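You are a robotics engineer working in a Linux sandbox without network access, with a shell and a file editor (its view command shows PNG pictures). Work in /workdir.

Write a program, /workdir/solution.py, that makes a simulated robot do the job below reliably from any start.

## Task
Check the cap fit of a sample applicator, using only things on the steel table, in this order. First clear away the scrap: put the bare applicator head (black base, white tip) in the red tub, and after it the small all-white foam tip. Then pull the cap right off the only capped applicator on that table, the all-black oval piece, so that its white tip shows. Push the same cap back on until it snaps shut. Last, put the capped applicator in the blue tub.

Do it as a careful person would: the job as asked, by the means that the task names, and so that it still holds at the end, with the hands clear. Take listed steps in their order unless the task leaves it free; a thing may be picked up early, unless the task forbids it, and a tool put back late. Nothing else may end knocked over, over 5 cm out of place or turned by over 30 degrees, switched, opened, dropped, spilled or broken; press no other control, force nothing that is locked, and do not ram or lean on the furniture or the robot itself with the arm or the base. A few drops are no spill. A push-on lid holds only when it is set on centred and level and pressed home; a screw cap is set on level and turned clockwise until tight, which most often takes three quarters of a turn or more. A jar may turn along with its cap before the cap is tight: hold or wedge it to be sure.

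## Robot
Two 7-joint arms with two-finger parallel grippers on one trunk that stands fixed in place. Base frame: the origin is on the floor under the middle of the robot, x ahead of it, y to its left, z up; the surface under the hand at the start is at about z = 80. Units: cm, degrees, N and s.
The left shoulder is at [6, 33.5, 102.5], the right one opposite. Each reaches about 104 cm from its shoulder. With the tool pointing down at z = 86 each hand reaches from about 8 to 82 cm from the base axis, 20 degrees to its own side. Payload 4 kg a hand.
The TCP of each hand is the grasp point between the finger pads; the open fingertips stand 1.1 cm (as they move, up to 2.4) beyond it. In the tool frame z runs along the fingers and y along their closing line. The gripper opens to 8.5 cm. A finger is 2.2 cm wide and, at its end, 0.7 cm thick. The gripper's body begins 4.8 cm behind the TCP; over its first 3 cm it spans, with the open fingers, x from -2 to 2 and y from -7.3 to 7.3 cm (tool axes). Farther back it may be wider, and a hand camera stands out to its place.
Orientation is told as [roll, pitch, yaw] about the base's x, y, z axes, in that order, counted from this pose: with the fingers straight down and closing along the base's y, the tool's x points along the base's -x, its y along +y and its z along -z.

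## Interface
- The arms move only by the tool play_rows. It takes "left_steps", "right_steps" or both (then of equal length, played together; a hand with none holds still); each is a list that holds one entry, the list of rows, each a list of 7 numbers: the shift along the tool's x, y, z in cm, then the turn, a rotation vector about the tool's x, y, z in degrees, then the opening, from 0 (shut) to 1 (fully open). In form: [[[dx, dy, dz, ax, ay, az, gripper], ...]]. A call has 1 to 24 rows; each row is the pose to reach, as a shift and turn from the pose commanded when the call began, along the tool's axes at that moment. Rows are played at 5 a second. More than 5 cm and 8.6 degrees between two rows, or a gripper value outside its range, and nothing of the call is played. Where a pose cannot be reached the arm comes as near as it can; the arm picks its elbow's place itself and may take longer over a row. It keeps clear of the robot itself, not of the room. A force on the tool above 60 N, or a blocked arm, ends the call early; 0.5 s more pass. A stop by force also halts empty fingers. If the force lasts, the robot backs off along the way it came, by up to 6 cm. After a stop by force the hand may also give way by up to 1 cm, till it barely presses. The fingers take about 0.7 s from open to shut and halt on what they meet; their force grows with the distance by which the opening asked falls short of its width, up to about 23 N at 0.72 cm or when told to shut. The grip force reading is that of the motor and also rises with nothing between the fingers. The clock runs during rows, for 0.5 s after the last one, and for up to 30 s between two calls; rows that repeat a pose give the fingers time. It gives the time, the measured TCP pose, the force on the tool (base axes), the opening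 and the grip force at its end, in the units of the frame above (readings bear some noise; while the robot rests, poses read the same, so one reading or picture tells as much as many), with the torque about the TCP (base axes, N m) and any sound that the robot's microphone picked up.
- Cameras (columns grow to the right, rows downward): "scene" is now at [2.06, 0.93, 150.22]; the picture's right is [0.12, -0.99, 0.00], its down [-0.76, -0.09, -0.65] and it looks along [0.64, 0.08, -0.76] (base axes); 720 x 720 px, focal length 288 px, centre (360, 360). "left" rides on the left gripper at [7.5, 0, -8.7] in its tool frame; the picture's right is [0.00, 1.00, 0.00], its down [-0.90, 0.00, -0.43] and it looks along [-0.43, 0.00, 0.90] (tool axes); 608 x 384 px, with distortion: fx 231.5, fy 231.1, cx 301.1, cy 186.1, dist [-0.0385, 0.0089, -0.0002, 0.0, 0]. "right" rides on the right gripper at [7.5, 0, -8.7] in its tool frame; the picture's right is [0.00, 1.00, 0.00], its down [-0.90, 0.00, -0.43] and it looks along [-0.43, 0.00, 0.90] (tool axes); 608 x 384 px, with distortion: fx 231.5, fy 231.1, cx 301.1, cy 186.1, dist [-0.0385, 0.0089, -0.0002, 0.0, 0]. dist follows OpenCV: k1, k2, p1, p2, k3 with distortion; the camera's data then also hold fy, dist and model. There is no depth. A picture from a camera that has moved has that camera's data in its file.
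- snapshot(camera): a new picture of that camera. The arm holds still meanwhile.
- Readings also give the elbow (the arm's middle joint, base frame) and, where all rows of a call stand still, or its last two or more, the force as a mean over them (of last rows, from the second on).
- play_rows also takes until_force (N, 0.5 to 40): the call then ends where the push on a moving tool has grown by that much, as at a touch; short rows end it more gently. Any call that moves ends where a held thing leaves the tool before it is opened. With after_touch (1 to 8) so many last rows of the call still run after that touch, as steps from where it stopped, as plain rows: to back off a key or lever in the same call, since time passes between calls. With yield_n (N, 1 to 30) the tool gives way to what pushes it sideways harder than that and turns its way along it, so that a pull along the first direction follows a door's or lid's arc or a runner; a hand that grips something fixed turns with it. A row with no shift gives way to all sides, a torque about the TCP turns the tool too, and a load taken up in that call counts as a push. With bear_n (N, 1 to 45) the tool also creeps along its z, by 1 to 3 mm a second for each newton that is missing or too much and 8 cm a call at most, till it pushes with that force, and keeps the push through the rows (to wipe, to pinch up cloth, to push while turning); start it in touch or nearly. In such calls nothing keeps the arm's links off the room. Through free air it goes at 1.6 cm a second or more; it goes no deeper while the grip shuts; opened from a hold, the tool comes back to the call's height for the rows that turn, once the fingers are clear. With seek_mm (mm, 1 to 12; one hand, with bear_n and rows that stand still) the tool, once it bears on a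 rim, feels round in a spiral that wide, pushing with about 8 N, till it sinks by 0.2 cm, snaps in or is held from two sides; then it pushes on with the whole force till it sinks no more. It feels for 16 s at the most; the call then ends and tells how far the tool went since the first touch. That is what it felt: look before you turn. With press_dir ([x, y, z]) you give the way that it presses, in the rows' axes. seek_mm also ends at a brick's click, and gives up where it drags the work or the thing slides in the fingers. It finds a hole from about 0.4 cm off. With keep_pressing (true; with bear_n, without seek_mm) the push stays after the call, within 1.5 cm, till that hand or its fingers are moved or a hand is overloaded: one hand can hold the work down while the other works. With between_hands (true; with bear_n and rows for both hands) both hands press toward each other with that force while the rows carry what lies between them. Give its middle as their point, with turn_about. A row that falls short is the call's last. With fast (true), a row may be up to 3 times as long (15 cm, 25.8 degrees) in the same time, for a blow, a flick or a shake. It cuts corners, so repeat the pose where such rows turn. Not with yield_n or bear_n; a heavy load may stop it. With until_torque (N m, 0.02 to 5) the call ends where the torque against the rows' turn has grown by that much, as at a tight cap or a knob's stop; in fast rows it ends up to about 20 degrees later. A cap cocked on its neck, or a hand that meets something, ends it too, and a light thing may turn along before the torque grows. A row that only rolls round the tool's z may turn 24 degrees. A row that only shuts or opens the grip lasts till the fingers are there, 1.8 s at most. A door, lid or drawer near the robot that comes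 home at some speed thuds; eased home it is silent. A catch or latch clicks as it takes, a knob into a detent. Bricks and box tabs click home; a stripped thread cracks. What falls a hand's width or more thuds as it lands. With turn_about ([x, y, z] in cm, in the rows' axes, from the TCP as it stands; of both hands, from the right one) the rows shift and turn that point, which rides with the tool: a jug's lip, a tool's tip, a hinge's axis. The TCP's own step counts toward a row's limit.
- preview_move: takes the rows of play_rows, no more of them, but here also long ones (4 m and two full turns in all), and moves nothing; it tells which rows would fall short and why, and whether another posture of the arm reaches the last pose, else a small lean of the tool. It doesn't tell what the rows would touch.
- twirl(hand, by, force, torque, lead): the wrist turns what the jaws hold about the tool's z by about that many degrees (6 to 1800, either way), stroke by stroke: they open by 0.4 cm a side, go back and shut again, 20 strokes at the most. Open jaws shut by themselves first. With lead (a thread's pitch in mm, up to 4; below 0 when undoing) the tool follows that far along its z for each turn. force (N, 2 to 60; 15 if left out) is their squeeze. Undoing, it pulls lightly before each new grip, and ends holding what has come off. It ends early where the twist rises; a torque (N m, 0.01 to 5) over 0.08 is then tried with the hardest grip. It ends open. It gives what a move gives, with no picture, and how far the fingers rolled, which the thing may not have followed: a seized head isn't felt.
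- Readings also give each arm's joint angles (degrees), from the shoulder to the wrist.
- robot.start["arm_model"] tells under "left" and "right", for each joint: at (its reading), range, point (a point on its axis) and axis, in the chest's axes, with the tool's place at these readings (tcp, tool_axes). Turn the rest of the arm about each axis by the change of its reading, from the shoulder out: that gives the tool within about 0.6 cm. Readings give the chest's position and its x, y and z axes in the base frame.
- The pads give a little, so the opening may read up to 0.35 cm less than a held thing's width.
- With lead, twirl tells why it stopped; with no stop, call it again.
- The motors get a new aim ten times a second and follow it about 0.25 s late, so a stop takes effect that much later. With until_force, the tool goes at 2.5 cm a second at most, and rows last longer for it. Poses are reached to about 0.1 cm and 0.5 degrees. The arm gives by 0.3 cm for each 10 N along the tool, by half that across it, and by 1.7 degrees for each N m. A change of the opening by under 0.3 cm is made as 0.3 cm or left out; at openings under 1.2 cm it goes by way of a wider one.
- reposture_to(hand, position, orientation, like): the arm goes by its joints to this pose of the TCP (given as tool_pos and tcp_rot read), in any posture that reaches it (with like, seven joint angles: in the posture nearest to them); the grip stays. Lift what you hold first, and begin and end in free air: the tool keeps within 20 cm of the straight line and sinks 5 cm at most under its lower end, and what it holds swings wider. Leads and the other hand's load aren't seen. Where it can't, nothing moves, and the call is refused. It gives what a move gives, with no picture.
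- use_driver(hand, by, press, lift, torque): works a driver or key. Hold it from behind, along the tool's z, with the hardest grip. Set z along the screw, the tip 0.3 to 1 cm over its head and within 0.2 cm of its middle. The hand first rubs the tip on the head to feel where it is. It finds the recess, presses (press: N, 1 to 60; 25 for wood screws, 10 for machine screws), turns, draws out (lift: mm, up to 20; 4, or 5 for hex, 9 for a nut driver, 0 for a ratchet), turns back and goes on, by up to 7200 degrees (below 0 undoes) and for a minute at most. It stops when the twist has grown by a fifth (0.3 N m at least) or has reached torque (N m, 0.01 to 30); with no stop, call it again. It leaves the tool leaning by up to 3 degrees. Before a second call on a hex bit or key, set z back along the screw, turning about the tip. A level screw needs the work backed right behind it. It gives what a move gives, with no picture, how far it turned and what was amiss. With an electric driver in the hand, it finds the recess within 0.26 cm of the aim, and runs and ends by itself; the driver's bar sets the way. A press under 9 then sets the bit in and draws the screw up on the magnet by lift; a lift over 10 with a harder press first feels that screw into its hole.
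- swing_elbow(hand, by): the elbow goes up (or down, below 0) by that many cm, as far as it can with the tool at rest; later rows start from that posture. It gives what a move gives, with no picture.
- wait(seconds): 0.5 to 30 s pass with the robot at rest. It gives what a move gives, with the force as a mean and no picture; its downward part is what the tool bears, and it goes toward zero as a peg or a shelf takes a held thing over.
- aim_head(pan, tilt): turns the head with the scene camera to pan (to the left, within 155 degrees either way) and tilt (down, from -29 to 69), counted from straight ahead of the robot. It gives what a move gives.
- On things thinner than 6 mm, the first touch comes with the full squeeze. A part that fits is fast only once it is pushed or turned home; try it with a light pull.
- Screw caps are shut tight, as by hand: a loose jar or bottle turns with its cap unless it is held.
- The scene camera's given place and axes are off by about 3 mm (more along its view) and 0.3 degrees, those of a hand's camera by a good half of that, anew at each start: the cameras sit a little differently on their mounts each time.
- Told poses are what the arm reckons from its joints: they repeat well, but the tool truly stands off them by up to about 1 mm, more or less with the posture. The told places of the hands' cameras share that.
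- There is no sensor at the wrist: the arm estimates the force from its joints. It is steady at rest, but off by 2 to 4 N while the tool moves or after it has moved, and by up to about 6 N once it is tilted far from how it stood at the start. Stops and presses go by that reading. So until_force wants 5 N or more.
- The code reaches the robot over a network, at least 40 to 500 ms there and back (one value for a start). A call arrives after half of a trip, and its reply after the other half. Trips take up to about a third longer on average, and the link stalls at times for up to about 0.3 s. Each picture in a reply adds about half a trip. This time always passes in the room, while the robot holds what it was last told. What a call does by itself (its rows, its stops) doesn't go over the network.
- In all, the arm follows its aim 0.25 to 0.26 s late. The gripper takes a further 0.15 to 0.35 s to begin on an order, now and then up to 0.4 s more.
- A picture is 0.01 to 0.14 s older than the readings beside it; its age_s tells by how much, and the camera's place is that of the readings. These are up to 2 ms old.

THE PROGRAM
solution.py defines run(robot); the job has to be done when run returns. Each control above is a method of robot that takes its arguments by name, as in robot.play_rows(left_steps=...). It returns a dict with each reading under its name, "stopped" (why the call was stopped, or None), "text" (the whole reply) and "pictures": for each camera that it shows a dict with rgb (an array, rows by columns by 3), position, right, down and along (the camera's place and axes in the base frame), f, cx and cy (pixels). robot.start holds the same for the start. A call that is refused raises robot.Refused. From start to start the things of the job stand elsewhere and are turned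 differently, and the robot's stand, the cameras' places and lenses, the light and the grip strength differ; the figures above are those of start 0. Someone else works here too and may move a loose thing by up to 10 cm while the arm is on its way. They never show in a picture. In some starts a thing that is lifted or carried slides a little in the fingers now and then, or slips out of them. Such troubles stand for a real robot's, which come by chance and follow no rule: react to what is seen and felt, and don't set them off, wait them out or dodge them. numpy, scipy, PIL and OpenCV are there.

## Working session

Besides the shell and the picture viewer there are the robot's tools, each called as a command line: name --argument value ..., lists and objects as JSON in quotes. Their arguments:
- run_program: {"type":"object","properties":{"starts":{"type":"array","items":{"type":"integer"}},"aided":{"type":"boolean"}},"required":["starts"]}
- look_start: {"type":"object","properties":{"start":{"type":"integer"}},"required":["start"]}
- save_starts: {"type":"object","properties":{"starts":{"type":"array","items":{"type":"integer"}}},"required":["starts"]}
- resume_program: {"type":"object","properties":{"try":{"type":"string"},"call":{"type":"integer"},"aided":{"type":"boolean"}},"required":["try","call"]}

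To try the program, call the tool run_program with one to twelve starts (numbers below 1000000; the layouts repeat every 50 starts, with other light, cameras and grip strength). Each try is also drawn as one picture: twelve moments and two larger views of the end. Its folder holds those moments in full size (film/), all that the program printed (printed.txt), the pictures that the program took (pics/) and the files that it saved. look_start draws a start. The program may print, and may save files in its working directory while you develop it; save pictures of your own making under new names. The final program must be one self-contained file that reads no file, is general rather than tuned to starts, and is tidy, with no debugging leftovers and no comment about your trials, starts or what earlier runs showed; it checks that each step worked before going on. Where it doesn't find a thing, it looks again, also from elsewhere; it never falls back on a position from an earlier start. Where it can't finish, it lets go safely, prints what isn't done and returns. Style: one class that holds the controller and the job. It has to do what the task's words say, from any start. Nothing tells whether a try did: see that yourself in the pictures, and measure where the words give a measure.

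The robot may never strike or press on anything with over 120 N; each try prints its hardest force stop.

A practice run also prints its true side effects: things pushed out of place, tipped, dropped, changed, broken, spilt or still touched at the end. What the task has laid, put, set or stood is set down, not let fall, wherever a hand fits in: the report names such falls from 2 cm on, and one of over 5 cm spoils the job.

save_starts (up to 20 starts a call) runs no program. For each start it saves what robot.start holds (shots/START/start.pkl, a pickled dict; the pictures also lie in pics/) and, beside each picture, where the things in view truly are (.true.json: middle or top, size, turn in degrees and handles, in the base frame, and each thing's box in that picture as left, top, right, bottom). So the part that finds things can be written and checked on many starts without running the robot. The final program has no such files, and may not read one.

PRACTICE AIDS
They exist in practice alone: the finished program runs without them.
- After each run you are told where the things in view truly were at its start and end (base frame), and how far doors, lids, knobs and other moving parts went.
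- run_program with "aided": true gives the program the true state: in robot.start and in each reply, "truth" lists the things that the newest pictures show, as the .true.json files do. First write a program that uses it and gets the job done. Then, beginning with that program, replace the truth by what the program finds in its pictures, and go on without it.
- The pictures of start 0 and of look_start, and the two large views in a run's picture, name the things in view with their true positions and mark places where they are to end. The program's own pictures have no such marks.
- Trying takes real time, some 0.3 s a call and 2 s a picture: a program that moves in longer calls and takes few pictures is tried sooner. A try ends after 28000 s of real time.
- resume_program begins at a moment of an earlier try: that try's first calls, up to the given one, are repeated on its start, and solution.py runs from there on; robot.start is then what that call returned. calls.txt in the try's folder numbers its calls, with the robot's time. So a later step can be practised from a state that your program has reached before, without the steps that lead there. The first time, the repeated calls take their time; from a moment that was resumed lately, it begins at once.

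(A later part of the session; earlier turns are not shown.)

```bash
cd /workdir && cat dev/v2.py
```

```text
import itertools
import pickle
import cv2
import numpy as np
from scipy.spatial.transform import Rotation

HANDS = ("left", "right")
TUBS = ("red", "blue")
TABLE = 80.0
CARRY = 10.5
REACH = 72.8
TUB_FLOOR = 0.4
DOWN = np.diag([-1.0, 1.0, -1.0])
SIZE = {"head": (4.4, 3.1, 1.8), "foam": (2.8, 2.1, 1.2), "capped": (5.0, 3.1, 1.8), "cap": (4.2, 3.1, 1.8),
        "red": (15.0, 10.5, 5.0), "blue": (15.0, 10.5, 5.0)}


def frame(place=(0, 0, 0), axes=np.eye(3)):
    pose = np.eye(4)
    pose[:3, :3], pose[:3, 3] = axes, place
    return pose


def euler(roll=0.0, pitch=0.0, yaw=0.0):
    return Rotation.from_euler("xyz", [roll, pitch, yaw], degrees=True).as_matrix()


def apply(pose, points):
    return np.asarray(points) @ pose[:3, :3].T + pose[:3, 3]


def heading(vector):
    return np.degrees(np.arctan2(vector[1], vector[0]))


def tip(width):
    return 0.93 * np.sqrt(5.715 ** 2 - (width / 2 - 0.49) ** 2) - 2.91


def block(z0, z1, x, y0, y1):
    return np.array([(a, b, z) for z, y in ((z0, y0), (z1, y1)) for a in x for b in y])


def hand_blocks(width):
    h, t = width / 2, tip(width)
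    finger = [block(t, t - 3.75, (-1.1, 1.1), (h, h + 0.7), (h, h + 0.7)),
              block(t - 0.4, t - 3.3, (-0.75, 0.75), (h + 0.7, h + 1.4), (h + 0.7, h + 1.4)),
              block(t - 3.3, t - 4.6, (-1.35, 1.35), (h, h + 1.5), (h, h + 3.1)),
              block(t - 4.6, -8.0, (-1.9, 1.9), (h, h + 3.1), (0.5, 6.9))]
    return finger + [b * (1, -1, 1) for b in finger] + [
        block(-4.8, -8.0, (-2.0, 2.0), (-3.0, 3.0), (-3.8, 3.8)),
        block(-8.0, -14.0, (-5.5, 3.8), (-3.8, 3.8), (-3.8, 3.8)),
        block(-8.0, -12.0, (3.8, 10.2), (-1.8, 1.8), (-1.8, 1.8)),
        block(-13.0, -17.0, (-4.6, 8.0), (-4.6, 4.6), (-4.6, 4.6)),
        block(-17.0, -33.0, (-4.6, 4.6), (-4.6, 4.6), (-4.6, 4.6))]


def hand_points(width):
    return np.vstack([b[:4] + (b[4:] - b[:4]) * t for t in (0, 0.33, 0.67, 1) for b in hand_blocks(width)])


def box_points(size):
    return np.array(list(itertools.product(*[(-s / 2, s / 2) for s in size])))


def above(pose, height=CARRY):
    return pose @ frame((0, 0, (TABLE + height - pose[2, 3]) / pose[2, 2]))


def line(start, goal, step=4.0, wind=0.0):
    a, b = (Rotation.from_matrix(p[:3, :3] @ DOWN).as_euler("xyz", degrees=True) for p in (start, goal))
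    turn = (b - a + 180) % 360 - 180 + (0, 0, wind)
    shift = goal[:3, 3] - start[:3, 3]
    count = int(np.ceil(max(np.linalg.norm(shift) / step, np.abs(turn).sum() / 8.4, 1e-6)))
    return [frame(start[:3, 3] + shift * t, euler(*(a + turn * t)) @ DOWN) for t in np.arange(1, count + 1) / count]


class CapFitCheck:
    def __init__(self, robot):
        self.robot = robot
        self.now = robot.start
        self.opening = {hand: 8.5 for hand in HANDS}
        self.shoulder = {hand: self.kinematics(hand, self.now[hand + "_joint angles"])[2][1] for hand in HANDS}
        self.focus = 1.4 * (self.tool("left")[:2, 3] + self.tool("right")[:2, 3]) / 2
        self.held = {}
        self.things = {}
        self.spots = []
        self.heard = ""

    def tool(self, hand):
        return frame(self.now[hand + "_tool_pos"], euler(*self.now[hand + "_tcp_rot"]) @ DOWN)

    def kinematics(self, hand, angles):
        model = self.robot.start["arm_model"][hand]
        pose = frame(self.robot.start["chest position"], np.transpose(self.robot.start["chest axes"]))
        axes, points = np.array(model["axis"]), np.array(model["point"])
        turns = Rotation.from_rotvec(axes * (np.array(angles) - model["at"])[:, None], degrees=True).as_matrix()
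        for j, turn in enumerate(turns):
            step = frame(points[j] - turn @ points[j], turn)
            axes[j], points[j] = pose[:3, :3] @ axes[j], apply(pose, points[j])
            pose = pose @ step
        pose = pose @ frame(model["tcp"], np.transpose(model["tool_axes"]))
        return pose, np.vstack([np.cross(axes, pose[:3, 3] - points).T, 30 * axes.T]), points

    def joint_margin(self, hand, path):
        angles = np.array(self.now[hand + "_joint angles"], float)
        low, high = np.transpose(self.robot.start["arm_model"][hand]["range"])
        margin = np.inf
        for goal in path:
            for _ in range(6):
                pose, jacobian, _ = self.kinematics(hand, angles)
                turn = Rotation.from_matrix(goal[:3, :3] @ pose[:3, :3].T).as_rotvec()
                error = np.r_[goal[:3, 3] - pose[:3, 3], 30 * turn]
                if np.linalg.norm(error) < 0.3:
                    break
                angles += np.degrees(jacobian.T @ np.linalg.solve(jacobian @ jacobian.T + np.eye(6), error))
            else:
                return -np.inf
            margin = min(margin, (angles - low).min(), (high - angles).min())
        self.predicted = angles
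        return margin

    def route(self, hand, goal, then=()):
        start = self.tool(hand)
        places = self.spots if hand in self.held else [start[:2, 3], goal[:2, 3], *self.spots]
        near = (*min(places, key=lambda p: abs(np.linalg.norm(p - self.shoulder[hand][:2]) - 40)), TABLE + CARRY + 3)
        upright = [frame(near, euler(yaw=heading(p[:3, 1]) - 90) @ DOWN) for p in (start, goal)]
        best = (np.inf, None)
        for wind, detour in itertools.product((0, -360, 360), (False, True)):
            path = (line(start, upright[0]) + line(*upright, wind=wind) + line(upright[1], goal) if detour
                    else line(start, goal, wind=wind))
            costs = self.pose_cost(hand, np.array([start, *path]), self.opening[hand])
            cost = costs.max() - max(costs[0], costs[-1]) + 0.04 * len(path)
            if cost < best[0]:
                margin = self.joint_margin(hand, path + list(then))
                cost += 0.3 * max(20 - margin, 0) if margin > 4 else np.inf
                best = min(best, (cost, path), key=lambda option: option[0])
        return best

    def play(self, hand, path, **limits):
        base = self.tool(hand)
        for first in range(0, len(path), 20):
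            chunk = path[first:first + 20]
            steps = [np.linalg.inv(base) @ pose for pose in chunk]
            rows = [[*s[:3, 3].tolist(), *Rotation.from_matrix(s[:3, :3]).as_rotvec(degrees=True).tolist(),
                     self.opening[hand] / 8.5] for s in steps]
            self.now = self.robot.play_rows(**{hand + "_steps": [rows]}, **limits)
            self.heard += " " + str(self.now.get("heard", ""))
            self.log(hand, chunk[-1])
            self.check_held()
            if self.now["stopped"]:
                return False
            base = chunk[-1]
        return True

    def check_held(self):
        for hand, (name, _, width) in list(self.held.items()):
            if not self.gripping(hand):
                del self.held[hand]
                raise RuntimeError(f"the {name} slipped out of the {hand} hand")

    def gripping(self, hand):
        return self.now[hand + "_grasp_force"] > 3 and self.now[hand + "_width"] > 0.8

    def move(self, hand, goal, step=4.0, **limits):
        return self.play(hand, line(self.tool(hand), goal, step), **limits)

    def travel(self, hand, goal, then=()):
        path = self.route(hand, goal, then)[1]
        if path is None:
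            raise RuntimeError("no way")
        self.play(hand, path)
        if np.linalg.norm(self.tool(hand)[:3, 3] - goal[:3, 3]) > 1.5:
            raise RuntimeError("fell short")

    def grip(self, hand, opening):
        self.opening[hand] = opening
        self.play(hand, [self.tool(hand)])
        return self.now[hand + "_width"]

    def rise(self, hand, height=CARRY):
        pose = self.tool(hand)
        if pose[2, 3] < TABLE + height - 0.5:
            self.move(hand, above(pose, height), step=2.0)

    def park(self, hand):
        shoulder = self.shoulder[hand][:2]
        bearing = heading(self.focus - shoulder) + (50 if hand == "left" else -50)
        place = (*shoulder + 36 * euler(yaw=bearing)[:2, 0], TABLE + 27)
        if np.linalg.norm(self.tool(hand)[:3, 3] - place) > 4:
            self.rise(hand)
            options = [(0, frame(place, euler(yaw=yaw) @ DOWN)) for yaw in range(0, 360, 45)]
            self.travel(hand, self.choose(hand, options, None)[1])

    # planning
    def clearance(self, points, centres, ignore):
        least = np.full(len(points), 5.0)
        for name, pose in self.things.items():
            if name in ignore:
                continue
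            half = np.array(SIZE[name]) / 2
            local = apply(np.linalg.inv(pose), points)
            over = np.abs(local) - half
            side = np.linalg.norm(np.maximum(over[..., :2], 0), axis=-1) + np.minimum(over[..., :2].max(-1), 0)
            if name in TUBS:
                inside = np.all(np.abs(apply(np.linalg.inv(pose), centres)[:, :2]) < half[:2], axis=-1)
                side = np.where(inside[:, None], -side - 0.55 + 0.1 * np.clip(local[..., 2], -2.5, 2.5), side)
            least = np.minimum(least, np.maximum(side, over[..., 2]).min(-1) + 0.5 * (name not in TUBS))
        return least

    def pose_cost(self, hand, poses, width, load=np.zeros((0, 3)), ignore=()):
        shape = np.vstack([hand_points(width), load])
        points = np.einsum("nij,kj->nki", poses[:, :3, :3], shape) + poses[:, None, :3, 3]
        room = self.clearance(points, poses[:, :3, 3] + poses[:, :3, 2] * tip(width), ignore)
        reach = np.linalg.norm(poses[:, :3, 3] - 31.0 * poses[:, :3, 2] - self.shoulder[hand], axis=1)
        known = [apply(pose, box_points(SIZE[name]))[:, :2] for name, pose in self.things.items()]
        known += [self.spots or [self.focus], [s[:2] for s in self.shoulder.values()]]
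        hull = cv2.convexHull(np.vstack(known).astype(np.float32))[:, 0]
        edges = np.roll(hull, -1, 0) - hull
        normals = edges[:, ::-1] * (1, -1) / np.linalg.norm(edges, axis=1)[:, None]
        beyond = (points[..., :2] @ normals.T - (hull * normals).sum(1)).max(2)
        beyond = (beyond + np.clip(0.3 * (points[..., 2] - TABLE - 15), -4, 5)).max(1)
        return (20 * np.maximum(1.0 - room, 0) ** 2 + 2 * np.maximum(2.0 - room, 0)
                + 0.2 * np.maximum(reach - 68, 0) ** 2 + 1000 * (reach > REACH) + 0.5 * np.maximum(beyond, 0))

    def grasps(self, hand, name, cap_grip=False):
        part = self.things[name]
        length, width, height = SIZE[name]
        floor = part[2, 3] - (0.7 if name == "head" else height / 2)
        options = []
        for turn, lean, play in itertools.product((0,) if cap_grip else (0, 180, 90, 270), (0, 10, 20, 30, 40), (1.5, 0.8)):
            across = turn % 180 == 0
            span = width if across else length
            axes = euler(0, lean, heading(part[:3, 0]) + turn) @ DOWN
            point = part[:3, 3] + part[:3, 0] * across * (0.8 if cap_grip else {"head": -1.0, "foam": -0.3}.get(name, 0))
            pose = frame(point - axes @ (-min(lean / 25, 0.8), 0, tip(span) - 0.3), axes)
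            pose[2, 3] = floor + 0.1 - axes[2] @ (-1.1, 0, tip(span))
            cost = self.pose_cost(hand, np.array([pose, above(pose)]), span + play, ignore=[name]).max()
            cost += (0.2 if name == "foam" or cap_grip else 0.1) * lean + 10 * (not across) + 3 * (play < 1)
            options.append((cost, pose, span, span + play))
        return options

    def placings(self, hand, name, in_tool, span, goal):
        if goal in TUBS:
            grid = np.array(list(itertools.product(np.arange(-4, 4.1, 1), np.arange(-2.4, 2.5, 0.8), [TUB_FLOOR - 2.5])))
            spots, extra = apply(self.things[goal], grid), 0.6 * (4 - np.abs(grid[:, 0])) * (name == "head")
        else:
            spots, extra = self.free_spots()
            extra = extra + 0.1 * np.linalg.norm(spots - self.shoulder["right"], axis=1) - 6
        load = apply(in_tool, box_points(SIZE[name]))
        options = []
        for yaw, lean, drop in itertools.product(range(0, 360, 15), range(0, 61, 10), (0.3, 1.2)):
            axes = euler(0, lean, yaw) @ DOWN
            places = spots - axes @ in_tool[:3, 3]
            places[:, 2] = spots[:, 2] + drop - (np.vstack([hand_points(span)[:20], load]) @ axes.T)[:, 2].min()
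            if np.linalg.norm(places - 31 * axes[:, 2] - self.shoulder[hand], axis=1).min() < REACH:
                poses = np.array([frame(place, axes) for place in places])
                costs = self.pose_cost(hand, poses, span + 0.8, load, [name]) + extra
                costs += 1000 * (np.linalg.norm(places + (0, 0, 5.5) - 31 * axes[:, 2] - self.shoulder[hand], axis=1) > REACH + 0.3)
                costs = costs + 0.06 * lean + 8 * (drop - 0.3)
                options.append((costs.min(), poses[costs.argmin()]))
        return options

    def free_spots(self):
        spots = np.array([(*(a * t + b * (1 - t)), TABLE) for a, b in itertools.combinations(self.spots, 2)
                          for t in np.linspace(0, 1, 6)])
        crowd = np.zeros(len(spots))
        for name, pose in self.things.items():
            over = np.abs(apply(np.linalg.inv(pose), spots)[:, :2]) - np.array(SIZE[name][:2]) / 2
            crowd += 0.3 * np.maximum(8 - np.linalg.norm(np.maximum(over, 0), axis=1), 0) ** 2
        return spots, crowd

    def choose(self, hand, options, height=CARRY):
        turns = [np.degrees(Rotation.from_matrix(o[1][:3, :3].T @ self.tool(hand)[:3, :3]).magnitude()) for o in options]
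        best = (np.inf,)
        for i in np.argsort([o[0] + 0.005 * turn for o, turn in zip(options, turns)])[:40]:
            cost, pose, *rest = options[i]
            if cost + 0.005 * turns[i] < min(best[0] - 0.3, 200):
                over = above(pose, height) if height else pose
                best = min(best, (cost + self.route(hand, over, line(over, pose))[0], pose, *rest), key=lambda o: o[0])
        if best[0] == np.inf:
            raise RuntimeError("out of reach")
        return best

    def pick(self, hand, name, cap_grip=False):
        self.rise(hand)
        for _ in range(4):
            cost, pose, span, self.opening[hand] = self.choose(hand, self.grasps(hand, name, cap_grip))
            self.travel(hand, above(pose), line(above(pose), pose))
            before = self.things[name]
            self.look(hand, "hover " + name)
            if np.linalg.norm(before - self.things[name]) > 0.8:
                print("   MOVED at hover", name)
                continue
            self.move(hand, above(pose, 5.5), step=2.0)
            self.look(hand, "near " + name)
            if np.linalg.norm(before - self.things[name]) < 0.8:
                break
            print("   MOVED at near", name)
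            self.rise(hand)
        print("   pick cost", round(cost, 1), hand[0], name, span, Rotation.from_matrix(pose[:3, :3] @ DOWN).as_euler("xyz", degrees=True)[1:].round().astype(int).tolist())
        self.move(hand, pose, step=1.0, until_force=8)
        width = self.grip(hand, 0.62 * span if name == "foam" else 0.0)
        self.look(hand, "closed " + name)
        if not self.gripping(hand) or width > span + 0.5:
            self.grip(hand, span + 1.4)
            raise RuntimeError("missed")
        self.held[hand] = (name, np.linalg.inv(self.tool(hand)) @ self.things[name], width)
        self.rise(hand)
        self.look(hand, "lifted " + name)

    def put(self, hand, tub):
        name, in_tool, span = self.held[hand]
        self.things.pop(name, None)
        for _ in range(3):
            cost, pose = self.choose(hand, self.placings(hand, name, in_tool, span, tub))
            self.travel(hand, above(pose), line(above(pose), pose))
            before = self.things.get(tub, 0)
            self.look(hand, "over " + tub)
            if np.linalg.norm(before - self.things.get(tub, 0)) < 0.8:
                break
            print("   MOVED", tub)
        print("   put cost", round(cost, 1), Rotation.from_matrix(pose[:3, :3] @ DOWN).as_euler("xyz", degrees=True)[1:].round().astype(int).tolist())
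        self.move(hand, frame((0, 0, 5.5)) @ pose, step=2.5)
        self.move(hand, pose, step=1.0, until_force=7)
        del self.held[hand]
        self.grip(hand, span + (1.2 if name == "foam" else 0.8))
        self.rise(hand)
        self.look(hand, "done " + name)

    def clear_away(self, name):
        def cost(hand):
            c, pose, span, _ = min(self.grasps(hand, name), key=lambda o: o[0])
            placings = self.placings(hand, name, np.linalg.inv(pose) @ self.things[name], span, "red")
            return c + min((o[0] for o in placings), default=np.inf) + 40 * (hand == "left")
        hand = min(HANDS, key=cost)
        self.park(HANDS[hand == "left"])
        self.pick(hand, name)
        self.put(hand, "red")

    def work_poses(self):
        in_tool = self.held["right"][1]
        options = []
        for (spot, crowd), height, yaw in itertools.product(zip(*self.free_spots()), (4.5, 7.5), (-105, -90, -75)):
            part = frame(spot + (0, 0, height), euler(yaw=yaw) @ euler(roll=25) @ euler(pitch=45))
            cap = part @ np.linalg.inv(in_tool)
            base = part @ frame((-2.5 + 0.6 - tip(1.8), 0, 0), np.array([[0, 0, 1], [-1, 0, 0], [0, -1, 0]]))
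            far = base @ frame((0, 0, -8))
            cost = (self.pose_cost("right", cap[None], 3.1)[0] + self.pose_cost("left", np.array([base, far]), 3.5).max()
                    + 0.5 * height + 0.15 * abs(yaw + 90) + 0.5 * crowd + 0.2 * np.linalg.norm(spot[:2]) - 13)
            options.append((cost, cap, base))
        for cost, cap, base in sorted(options, key=lambda o: o[0])[:60]:
            far = base @ frame((0, 0, -12))
            if self.route("right", frame((0, 0, 5)) @ cap, [cap])[0] < 5 and self.route("left", far, line(far, base))[0] < 8:
                return cost, cap, base
        raise RuntimeError("no work pose")

    def check_cap(self):
        self.park("left")
        if min(o[0] for o in self.grasps("right", "capped", True)) > 20:
            self.pick("right", "capped")
            self.put("right", "table")
        self.pick("right", "capped", True)
        self.things.pop("capped", None)
        cost, cap, base = self.work_poses()
        print("   work cost", round(cost, 1))
        self.travel("right", frame((0, 0, 5)) @ cap, [cap])
        self.move("right", cap, step=1.5)
        self.opening["left"] = 3.5
        self.travel("left", base @ frame((0, 0, -12)), [base])
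        self.move("left", base @ frame((0, 0, -3)), step=2)
        self.look("left", "standoff"); self.look("right", "standoff")
        self.move("left", base, step=1)
        width = self.grip("left", 0)
        self.held["left"] = ("body", None, 1.8)
        base = self.tool("left")
        self.move("left", base @ frame((0, 0, -1.5)), step=0.3)
        self.move("left", base @ frame((0, 0, -6)), step=1)
        self.look("left", "open"); self.look("right", "open")
        self.move("left", base @ frame((0, 0, -0.3)), step=0.5)
        self.heard = ""
        for d in (1.0, 0.7, 0.4, 0.3, 0.3):
            pose = self.tool("left")
            self.move("left", pose @ frame((0, 0, d)), step=0.2)
            if "snap" in self.heard:
                break
        else:
            print("   NO SNAP")
        del self.held["left"]
        self.grip("left", 3.5)
        self.move("left", base @ frame((0, 0, -3)), step=1)
        self.look("right", "pushed")
        self.move("left", base @ frame((0, 0, -12)), step=2)
        self.park("left")
        self.move("right", frame((0, 0, 5)) @ cap)
        self.put("right", "blue")

    def survey(self):
        target = np.r_[np.mean(self.spots, 0), TABLE]
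        rng = np.random.default_rng(int(self.now["clock"] * 10))
        target[:2] += rng.uniform(-5, 5, 2)
        options = []
        for yaw, lean in itertools.product(range(0, 360, 30), (10, 25, 40)):
            pose = frame(target, euler(0, lean, yaw) @ DOWN) @ frame((0, 0, -20))
            options.append((self.pose_cost("right", pose[None], 8.5)[0] + 0.05 * lean + rng.uniform(0, 3), pose))
        self.travel("right", self.choose("right", options, None)[1])
        self.look("right", "survey")

    def run(self):
        self.log_pics = []
        self.last = {}
        for hand in HANDS:
            self.park(hand)
        self.now = self.robot.aim_head(pan=float(heading(self.focus)), tilt=45.0)
        self.look("scene", "parked")
        self.spots = [self.things[n][:2, 3] for n in ("head", "foam", "capped") if n in self.things]
        self.survey()
        try:
            for job in (lambda: self.clear_away("head"), lambda: self.clear_away("foam"), self.check_cap):
                for attempt in range(3):
                    try:
                        job()
                        break
                    except RuntimeError as e:
                        print("TROUBLE", e)
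                        for hand in HANDS:
                            self.look(hand, "trouble")
                        if self.held:
                            return
                        for hand in HANDS:
                            self.park(hand)
                        self.look("scene", "trouble")
            self.park("right")
            self.look("scene", "end")
        finally:
            pickle.dump(self.log_pics, open("log.pkl", "wb"))

    # aids
    def take_truth(self, reply):
        names = {"applicator head": "head", "spare white tip": "foam", "black cap": "capped", "reject tub": "red", "sample tub": "blue"}
        for t in reply.get("truth", []):
            if t["name"] in names:
                n = names[t["name"]]
                if any(h[0] == n for h in self.held.values()):
                    continue
                if n in TUBS:
                    self.things[n] = frame(t["centre"], euler(yaw=t["yaw"]))
                else:
                    self.things[n] = frame(t["centre"], euler(0, t["tilt"] - 90, t["yaw"] - 90))
                    if n == "capped":
                        self.things[n] = self.things[n] @ frame((-0.4, 0, 0))

    def look(self, camera, tag=""):
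        r = self.robot.snapshot(camera=camera)
        self.take_truth(r)
        pic = dict(r["pictures"][camera]); del pic["rgb"]
        self.log_pics.append((tag, camera, pic, {k: v for k, v in self.now.items() if k not in ("pictures", "truth")}, r.get("truth")))
        self.note(f"  look {len(self.log_pics)} {camera} {tag}")

    def note(self, text):
        with open("trace.txt", "a") as f:
            f.write(text + "\n")

    def log(self, hand, goal):
        n = self.now
        rel = ""
        for t in n.get("truth", []):
            if t["name"] in ("applicator head", "spare white tip", "black cap", "capped applicator", "reject tub", "sample tub"):
                near = False
                for h in HANDS:
                    p = apply(np.linalg.inv(self.tool(h)), t["centre"])
                    if np.linalg.norm(p) < 6 and (h in self.held) and "tub" not in t["name"]:
                        rel += f" [{t['name'][:7]} in {h[0]} {p.round(1).tolist()} y{t['yaw']} t{t['tilt']}]"
                        near = True
                old = self.last.get(t["name"])
                if old and not near and not old[1] and np.linalg.norm(np.subtract(old[0]["centre"], t["centre"])) > 0.5:
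                    print("  SHIFT", n["clock"], t["name"], old[0]["centre"], old[0]["yaw"], "->", t["centre"], t["yaw"], t["tilt"], "hand", hand, n[hand + "_tool_pos"])
                self.last[t["name"]] = (t, near)
        if n["stopped"]:
            print("  STOP", n["clock"], n["stopped"][:200])
        self.note(" ".join(map(str, (n["clock"], hand[0], n[hand + "_tool_pos"], n[hand + "_tcp_rot"], "w", n[hand + "_width"], "g", n[hand + "_grasp_force"], "F", n[hand + "_contact_force"],
              "q", np.round(n[hand + "_joint angles"]).astype(int).tolist(), "ez", n[hand + "_elbow"][2], rel, n.get("heard", ""), n["stopped"] or ""))))


def run(robot):
    CapFitCheck(robot).run()
```

```bash
cd /workdir && cat dev/vision.py && cat dev/data.py dev/ev1.py && cat /tmp/hand.py; ls dev runs
```

```text
import itertools
import cv2
import numpy as np
from scipy.spatial.transform import Rotation
from v2 import frame, euler, apply, heading, tip, hand_blocks, HANDS, TUBS, TABLE, DOWN, TUB_FLOOR


def oval(rings):
    """A convex solid along x from its oval sections, each given as (x, width, height)."""
    angles = np.radians(np.arange(0, 360, 10))
    return np.array([(x, w / 2 * np.cos(a), h / 2 * np.sin(a)) for x, w, h in rings for a in angles])


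def bullet(start):
    steps = np.array([0, 0.3, 0.5, 0.65, 0.8, 0.9, 0.96, 0.995])
    return oval([(start + 2.8 * t, 2.1 * s, 1.2 * s) for t, s in zip(steps, np.sqrt(1 - steps ** 3))])


def tray():
    angles = np.radians(np.arange(0, 360, 15) + 7.5)
    ring = np.c_[np.cos(angles), np.sin(angles)]
    return np.vstack([np.c_[np.sign(ring) * (np.array([7.5, 5.25]) - inset - 1.0) + ring, np.full(len(ring), z)]
                      for inset, z in ((0.0, 2.5), (0.0, 2.3), (0.6, -2.5))])


BARE = [(oval([(-2.2, 3.1, 1.8), (-1.4, 3.1, 1.8)]), "dark"),
        (oval([(-1.4, 2.7, 1.45), (-0.8, 2.7, 1.45), (-0.6, 2.5, 1.3)]), "dark"), (bullet(-0.6), "white")]
SHAPE = {"head": BARE, "body": BARE, "foam": [(bullet(-1.4), "white")],
         "capped": [(oval([(-2.5, 3.1, 1.8), (2.5, 3.1, 1.8)]), "dark")],
         "cap": [(oval([(-2.1, 3.1, 1.8), (2.1, 3.1, 1.8)]), "dark")],
         "red": [(tray(), "red")], "blue": [(tray(), "blue")]}
REST = {"head": (0.7, 9), "body": (0.7, 9), "foam": (0.6, 6), "capped": (0.9, 0), "cap": (0.9, 0), "red": (2.5, 0), "blue": (2.5, 0)}
FLAT = np.diag([1.0, 1.0, 0, 0, 0, 0.3])[[0, 1, 5]]


def project(view, points):
    local = (np.asarray(points) - view["position"]) @ np.transpose([view["right"], view["down"], view["along"]])
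    flat = local[..., :2] / np.maximum(local[..., 2:], 0.5)
    k1, k2 = view.get("dist", (0, 0))[:2]
    r2 = np.minimum((flat ** 2).sum(-1, keepdims=True), 4)
    return flat * (1 + k1 * r2 + k2 * r2 ** 2) * (view["f"], view.get("fy", view["f"])) + (view["cx"], view["cy"]) - 0.5


def sample(image, pixels):
    return cv2.remap(image, np.float32(pixels).reshape(-1, pixels.shape[-2], 2), None, cv2.INTER_LINEAR).reshape(pixels.shape[:-1] + image.shape[2:])


def silhouette(view, solids, grow=0):
    """The picture's pixels that these convex solids cover, widened by so many pixels (below 0: narrowed)."""
    mask = np.zeros(view["rgb"].shape[:2], np.uint8)
    for points in solids:
        if ((points - view["position"]) @ view["along"]).max() > 1:
            cv2.fillConvexPoly(mask, cv2.convexHull((4 * project(view, points)).round().astype(np.int32)), 1, shift=2)
    disc = cv2.getStructuringElement(cv2.MORPH_ELLIPSE, (2 * round(abs(grow)) + 1,) * 2)
    return (cv2.dilate if grow > 0 else cv2.erode)(mask, disc)


def prepare(picture, blocks):
    rgb = cv2.GaussianBlur(picture["rgb"].astype(np.float32), (0, 0), 0.6)
    r, g, b = np.moveaxis(rgb, 2, 0)
    free = np.float32(np.pad(1 - silhouette(picture, blocks, 2)[2:-2, 2:-2], 2))
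    level = cv2.blur(rgb.max(2) * (free + 0.01), (31, 31)) / cv2.blur(free + 0.01, (31, 31)) + 15
    slope = np.hypot(*np.gradient(cv2.GaussianBlur(rgb.mean(2), (0, 0), 1.0))) / level
    return dict(picture, rgb=rgb, free=free, slope=slope, dark=-5 * rgb.max(2) / level, white=11 * rgb.min(2) / level,
                red=8 * (r - np.maximum(g, b)) / (r + g + 15), blue=8 * (b - np.maximum(g, r)) / (b + g + 15) * 1.4)


def outline(view, shape, pose):
    """Points on a thing's visible rims: (place on the thing, pixel, outward normal, tone) for each convex piece."""
    eye = apply(np.linalg.inv(pose), view["position"])[0]
    hulls = []
    for points, tone in shape:
        pixels = project(view, apply(pose, points))
        order = cv2.convexHull(pixels.astype(np.float32), returnPoints=False)[:, 0]
        ring = np.c_[points, pixels][np.r_[order, order[0]]]
        edges = np.diff(ring[:, 3:], axis=0)
        lengths = np.linalg.norm(edges, axis=1) + 1e-9
        distance = abs(np.clip(eye, points[:, 0].min(), points[:, 0].max()) - eye)
        hulls.append((ring, edges[:, ::-1] * (1, -1) / lengths[:, None], np.r_[0, np.cumsum(lengths)], tone, distance))
    rims = []
    for ring, normals, run, tone, distance in hulls:
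        at = np.linspace(0, run[-1], int(np.clip(run[-1] / 2.5, 20, 90)), endpoint=False)
        rim = np.c_[np.transpose([np.interp(at, run, column) for column in ring.T]), normals[np.searchsorted(run, at, "right") - 1]]
        for other, sides, _, other_tone, other_distance in hulls:
            if other is not ring and (other_distance < distance or other_tone == tone):
                outside = (rim[:, 3:5] @ sides.T - (other[:-1, 3:] * sides).sum(1)).max(1)
                rim = rim[outside > (0.7 if other_distance < distance else -0.3)]
        if len(rim):
            rims.append((rim[:, :3], rim[:, 3:5], rim[:, 5:], tone))
    return rims


def contrast(view, tone, pixels, normals, spread):
    drop = sample(view[tone], pixels - spread * normals) - sample(view[tone], pixels + spread * normals)
    return np.maximum(drop, -0.6 * drop if tone == "white" else 0.3 * drop)


def nudge(pose, step):
    return frame(pose[:3, 3] + step[:3], Rotation.from_rotvec(step[3:]).as_matrix() @ pose[:3, :3])


def fit(view, shape, start, freedoms, rounds=7):
    """Moves a model within its freedoms (rows: shift and turn) till its rims lie on the picture's edges."""
    draws = np.random.default_rng(0).standard_normal((rounds, 300, len(freedoms)))
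    mean, scatter = np.zeros(len(freedoms)), np.eye(len(freedoms))
    for draw in draws:
        pose = nudge(start, mean @ freedoms)
        steps = draw @ np.linalg.cholesky(scatter).T
        merit = -0.3 * ((mean + steps) ** 2).sum(1)
        for points, pixels, normals, tone in outline(view, shape, pose):
            pixels = project(view, apply(pose, points))
            slopes = np.array([project(view, apply(nudge(pose, 0.01 * f), points)) - pixels for f in freedoms]) * 100
            shifts = np.tensordot(steps, slopes, 1)
            edge = contrast(view, tone, pixels + shifts, normals, 1 + 0.4 * (shifts * normals).sum(-1).std())
            merit += (edge / (1 + np.abs(edge)) * sample(view["free"], pixels + shifts)).sum(1)
        best = steps[np.argsort(-merit)[:20]]
        mean, scatter = mean + best.mean(0), np.cov(best.T) + 0.1 * scatter
    return nudge(start, mean @ freedoms)


def match(view, shape, pose):
    """How much of a model's rims in sight lies on edges of the picture, and how much of them is in sight."""
    tones = {}
    for _, pixels, normals, tone in outline(view, shape, pose):
        edge = contrast(view, tone, pixels + normals * np.array([-0.7, 0, 0.7])[:, None, None], normals, 1.3).max(0)
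        tones.setdefault(tone, []).extend(np.c_[np.clip(edge, 0, 1), sample(view["free"], pixels[None])[0]])
    tones = [np.transpose(rim) for rim in tones.values()]
    return np.mean([edge @ free / (free.sum() + 1e-6) for edge, free in tones]), min(free.mean() for _, free in tones)


def likeness(view, shape, pose):
    """Whether the pixels inside a model have its tones, and whether those around it are plain."""
    scale = view["f"] / np.linalg.norm(pose[:3, 3] - view["position"])
    solids, free = [apply(pose, points) for points, _ in shape], view["free"] > 0
    ring = (silhouette(view, solids, 3 + 1.3 * scale) > silhouette(view, solids, 2.5 + 0.2 * scale)) & free
    if not ring.any():
        return 0, 0, 0
    around, fills = np.median(view["rgb"][ring].max(1)), []
    for tone in {tone for _, tone in shape}:
        own = [solid for solid, piece in zip(solids, shape) if piece[1] == tone]
        inside = (silhouette(view, own, -0.15 * scale - 0.3) > silhouette(view, [s for s, piece in zip(solids, shape) if piece[1] != tone])) & free
        rgb = view["rgb"][inside]
        good = (rgb.max(1) < 0.75 * around if tone == "dark" else
                rgb.min(1) > np.maximum(0.75 * rgb.max(1), min(0.8 * around, 90)) if tone == "white" else view[tone][inside] > 1.3)
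        fills.append(good.sum() / max(len(good), 1))
    rgb, places = view["rgb"][ring], np.c_[np.argwhere(ring), np.ones(ring.sum())]
    uneven = np.abs(rgb - places @ np.linalg.lstsq(places, rgb, rcond=None)[0]).max(1) / (around + 15)
    return min(fills), np.clip(2 - uneven / 0.1, 0, 1).mean(), (rgb.min(1) > 0.75 * rgb.max(1)).mean()


def flat(shift, turn):
    return np.diag([shift, shift, 0, 0, 0, np.radians(turn)])[[0, 1, 5]]


def pads(width):
    corner = np.radians(np.arange(0, 91, 22.5))
    side = np.r_[np.c_[0.55 + 0.55 * np.cos(corner), tip(width) - 0.55 + 0.55 * np.sin(corner)], [[1.1, tip(width) - 3.7]]]
    return [(np.array([(a * x, b * (width / 2 + t), z) for x, z in side for a in (1, -1) for t in (0, 0.65)]), "dark") for b in (1, -1)]


def search(view, shape, rest, radius, most=4):
    """Poses round a resting pose, within the radius, where the model's flat image suits the picture best."""
    cell = np.ptp(np.vstack([points for points, _ in shape])[:, 0]) ** 0.8 / 13
    count, eye, centre = int(radius / cell) + 20, view["position"], rest[:3, 3]
    grid = centre + cell * np.stack(np.meshgrid(*[np.arange(-count, count + 1)] * 2, [0]), -1)[:, :, 0]
    pixels = project(view, grid)
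    free = cv2.erode(sample(view["free"], pixels) * ((grid - eye) @ view["along"] > 2), np.ones((3, 3)))
    flux, merits, turns = {}, [], range(0, 360, 20)
    for tone in {tone for _, tone in shape}:
        slopes = np.gradient(cv2.GaussianBlur(sample(view[tone], pixels), (0, 0), 1.1))
        steep = np.hypot(*slopes)
        flux[tone] = -sum(np.gradient(slope * free / (0.3 + steep), axis=axis) for axis, slope in enumerate(slopes))
    busy = np.clip(sample(view["slope"], pixels) / 0.035 - 0.5, 0, 1) * free
    clutter = (cv2.blur(busy, (35, 35)) * 35 ** 2 - cv2.blur(busy, (25, 25)) * 25 ** 2) / (35 ** 2 - 25 ** 2)
    for turn in turns:
        merit = 0
        for tone in flux:
            points = apply(nudge(rest, np.radians([0, 0, 0, 0, 0, turn])), np.vstack([p for p, t in shape if t == tone]))
            flat = (points - centre + (points - eye) * ((centre[2] - eye[2]) / (points[:, 2:] - eye[2]) - 1))[:, :2] / cell + 24
            hull = cv2.convexHull((4 * flat).round().astype(np.int32))
            kernel = cv2.fillConvexPoly(np.zeros((49, 49), np.float32), hull, 1, shift=2)
            response = cv2.filter2D(flux[tone], -1, kernel) / cv2.arcLength(hull, True) * 4
            merit = merit + (np.maximum(response, -0.8 * response) if tone == "white" else response) / len(flux)
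        merits.append(merit)
    best = (np.max(merits, 0) - 0.8 * clutter * (shape[0][1] not in TUBS)) * (np.linalg.norm(grid - centre, axis=-1) < radius)
    peaks = np.argwhere((best == cv2.dilate(best, np.ones((9, 9)))) & (best > 0.08))
    return [nudge(rest, np.r_[grid[i, j] - centre, 0, 0, np.radians(turns[np.argmax([m[i, j] for m in merits])])])
            for i, j in sorted(peaks.tolist(), key=lambda peak: -best[tuple(peak)])[:most]]


def find(view, name, centre, radius, others=()):
    shape, (height, pitch) = SHAPE[name], REST[name]
    view = dict(view, free=view["free"] * (1 - silhouette(view, others, 3)))
    found = []
    for pose in search(view, shape, frame((*centre[:2], TABLE + height), euler(0, pitch)), radius):
        turns, freedoms = ((0, 45, 90, 135), flat(2.0, 20)) if name in TUBS else ((0, 180)[:1 + (pitch > 0)], flat(0.4, 12))
        pose = max((fit(view, shape, nudge(pose, np.radians([0, 0, 0, 0, 0, turn])), freedoms) for turn in turns), key=lambda p: match(view, shape, p)[0])
        found.append((*match(view, shape, pose), pose, likeness(view, shape, pose)))
    return found


def seam(view, pose):
    """How much plainer a line round the capped applicator is near its -x end than near its +x end."""
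    eye = apply(np.linalg.inv(pose), view["position"])
    angles = np.arctan2(eye[2] * 1.8, eye[1] * 3.1) + np.radians(np.linspace(-55, 55, 23))
    along = np.linspace(-2.2, 2.2, 89)
    pixels = project(view, apply(pose, [[(x, 1.55 * np.cos(a), 0.9 * np.sin(a)) for a in angles] for x in along]))
    shade = cv2.blur(np.sqrt(sample(view["rgb"], pixels).mean(2)), (5, 1))
    ridge = np.abs(2 * shade[3:-3] - shade[:-6] - shade[6:]).mean(1)
    ridge[sample(view["free"], pixels)[3:-3].mean(1) < 0.5] = np.median(ridge)
    return np.log(ridge[np.abs(along[3:-3] + 1.7) < 0.16].max() / ridge[np.abs(along[3:-3] - 1.7) < 0.16].max())
"""loads logged pictures with truth"""
import glob,pickle,cv2,numpy as np,os
def looks(d):
    L=pickle.load(open(d+'/log.pkl','rb')); files=sorted(f for f in glob.glob(d+'/pics/*.png') if not os.path.basename(f).startswith('000_'))
    files=sorted(files,key=lambda f:int(os.path.basename(f).split('_')[0]))
    assert len(L)==len(files),(d,len(L),len(files))
    return [dict(tag=l[0],camera=l[1],pic=l[2],now=l[3],truth=l[4],file=f,extra=l[5:]) for l,f in zip(L,files)]
def pic(l):
    p=dict(l['pic']); p['rgb']=cv2.imread(l['file'])[...,::-1].copy(); return p
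import sys,time; sys.path.insert(0,'dev')
from data import *; from vision import *
N={"applicator head": "head", "spare white tip": "foam", "black cap": "capped", "reject tub": "red", "sample tub": "blue"}
def truepose(t):
    n=N[t['name']]
    if n in TUBS: return frame(t["centre"], euler(yaw=t["yaw"]))
    p=frame(t["centre"], euler(0, t["tilt"] - 90, t["yaw"] - 90))
    return p@frame((-0.4,0,0)) if n=='capped' else p
def view(l):
    B=[]
    for h in HANDS:
        T=frame(l['now'][h+'_tool_pos'],euler(*l['now'][h+'_tcp_rot'])@DOWN)
        B+=[apply(T,b) for b in hand_blocks(l['now'][h+'_width'])[:9 if h==l['camera'] else 13]]
    return prepare(pic(l),B)
if __name__=='__main__':
  rng=np.random.default_rng(0); res={}; t0=time.time()
  for d in sorted(glob.glob('runs/01[01]_*')):
    for l in looks(d):
        w=l['tag'].split()
        names={'parked':['head','foam','capped','red','blue'],'survey':['head','foam','capped','red','blue'],'hover':w[1:],'near':w[1:],'over':w[1:],'done':w[1:]}.get(w[0],[])
        if not names: continue
        v=view(l)
        for t in l['truth']:
            if N.get(t['name']) in names:
                n=N[t['name']]; T=truepose(t)
                p=fit(v,SHAPE[n],nudge(T,np.r_[rng.normal(0,0.4,2),0,0,0,rng.normal(0,0.08)]),flat(0.8,10)); s,seen=match(v,SHAPE[n],p)
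                e=p[:2,3]-T[:2,3]; a=(heading(p[:3,0])-heading(T[:3,0])+180)%360-180
                if seen>0.4: res.setdefault((w[0],n),[]).append((np.linalg.norm(e),abs(a),s,seen,l['file']))
  for k,r in res.items():
    a=np.array([x[:4] for x in r]); print(k,len(r),'err med %.2f max %.2f  ang med %.1f max %.1f  score min %.2f med %.2f seen min %.2f'%(np.median(a[:,0]),a[:,0].max(),np.median(a[:,1]),a[:,1].max(),a[:,2].min(),np.median(a[:,2]),a[:,3].min()),r[a[:,2].argmin()][4][5:])
  print(time.time()-t0)
import sys; sys.path.insert(0,'dev')
from ev2 import *; from show import *; import vision
def tool(l,h): return frame(l['now'][h+'_tool_pos'],euler(*l['now'][h+'_tcp_rot'])@DOWN)
def cal(p,now,h):
    T=frame(now[h+'_tool_pos'],euler(*now[h+'_tcp_rot'])@DOWN); w=now[h+'_width']
    v=prepare(p,[apply(T,b) for i,b in enumerate(hand_blocks(w)[:8]) if i%2]); S=pads(w)
    q=fit(v,S,T,np.c_[T[:3,:3].T*0.22,np.zeros((3,3))],rounds=9)
    return np.r_[T[:3,:3].T@(q[:3,3]-T[:3,3]),match(v,S,q)[0]]
def cview(l,off):
    l=dict(l,pic=dict(l['pic'],position=l['pic']['position']-tool(l,l['camera'])[:3,:3]@off)); return view(l)
def free(pose,s):
    s=np.r_[s[:3],np.radians(s[3:])]; A=np.kron(np.eye(2),pose[:3,:3].T)*s[:,None]; return A[s>0]
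def rel(a,b):
    r=np.linalg.inv(a)@b; return np.r_[r[:3,3],Rotation.from_matrix(r[:3,:3]).as_rotvec(degrees=True)]
np.set_printoptions(precision=2,suppress=True,linewidth=200); ims=[]; rng=np.random.default_rng(1)
for d in sorted(glob.glob('runs/01[01]_*')):
    L=looks(d); O=np.array([cal(pic(l),l['now'],'right') for l in L if l['tag'].split()[0] in('hover','near')]); off=np.median(O[O[:,3]>0.75,:3],0)
    near=[l for l in L if l['tag']=='near capped'][-1]; v=cview(near,off); P=fit(v,SHAPE['capped'],truths(near['truth'])['capped'],flat(0.4,5))
    closed=[l for l in L if l['tag']=='closed capped'][-1]; it=np.linalg.inv(tool(closed,'right'))@P; it[1,3]=0
    so=[l for l in L if l['tag']=='standoff' and l['camera']=='right'][0]; v=cview(so,off); G=tool(so,'right')@it
    P=fit(v,SHAPE['capped'],G@frame(rng.normal(0,0.25,3)*(1,0,1)),free(G,[0.35,0.07,0.35,0,3,0]),10); s1=match(v,SHAPE['capped'],P)
    it2=np.linalg.inv(tool(so,'right'))@P
    op=[l for l in L if l['tag']=='open' and l['camera']=='right'][0]; v=cview(op,off); TL=tool(op,'left')
    C0=tool(op,'right')@it2@frame((0.4,0,0)); C=fit(v,SHAPE['cap'],C0@frame(rng.normal(0,0.25,3)*(1,0,1)),free(C0,[0.35,0.07,0.35,0,3,0]),10)
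    B0=TL@frame((0,0,tip(1.8)-0.6+2.2),np.array([[0,0,1],[-1,0,0],[0,-1,0]]).T); B=fit(v,SHAPE['body'],B0@frame(rng.normal(0,0.25,3)*(1,1,0)),free(B0,[0.35,0.35,0.1,0,0,4]),10)
    print(d[5:].ljust(12),'capped',rel(G,P)[[0,2,4]],'%.2f'%s1[0],'cap',rel(C0,C)[[0,2,4]],'%.2f'%match(v,SHAPE['cap'],C)[0],'body',rel(B0,B)[[0,1,2,5]],'%.2f'%match(v,SHAPE['body'],B)[0],'rel',rel(C@frame((-6.7,0,0)),B))
    if len(ims)<12 and d[-1] in '0235': ims.append(crop(vision,v,[(SHAPE['cap'],C,(0,255,0)),(SHAPE['body'],B,(0,255,255))],(300,140),140,450,d[5:]))
sheet(ims[:8],'view/a.png',4)
dev:
allfake.sh
base.py
data.py
e1.py
e2.py
e3.py
e4.py
e5.py
ev1.py
ev2.py
fake.py
mont.py
p
show.py
v1.py
v2.py
vision.py

runs:
004_start0
005_start0
006_start0
007_start0
008_start0
009_start0
009_start16
009_start6
009_start9
010_start1
010_start13
010_start16
010_start17
010_start20
010_start28
010_start30
010_start46
010_start48
010_start6
010_start8
010_start9
011_start52
011_start53
011_start54
011_start55
011_start57
011_start60
011_start61
011_start62
011_start63
011_start64
011_start65
011_start98
```

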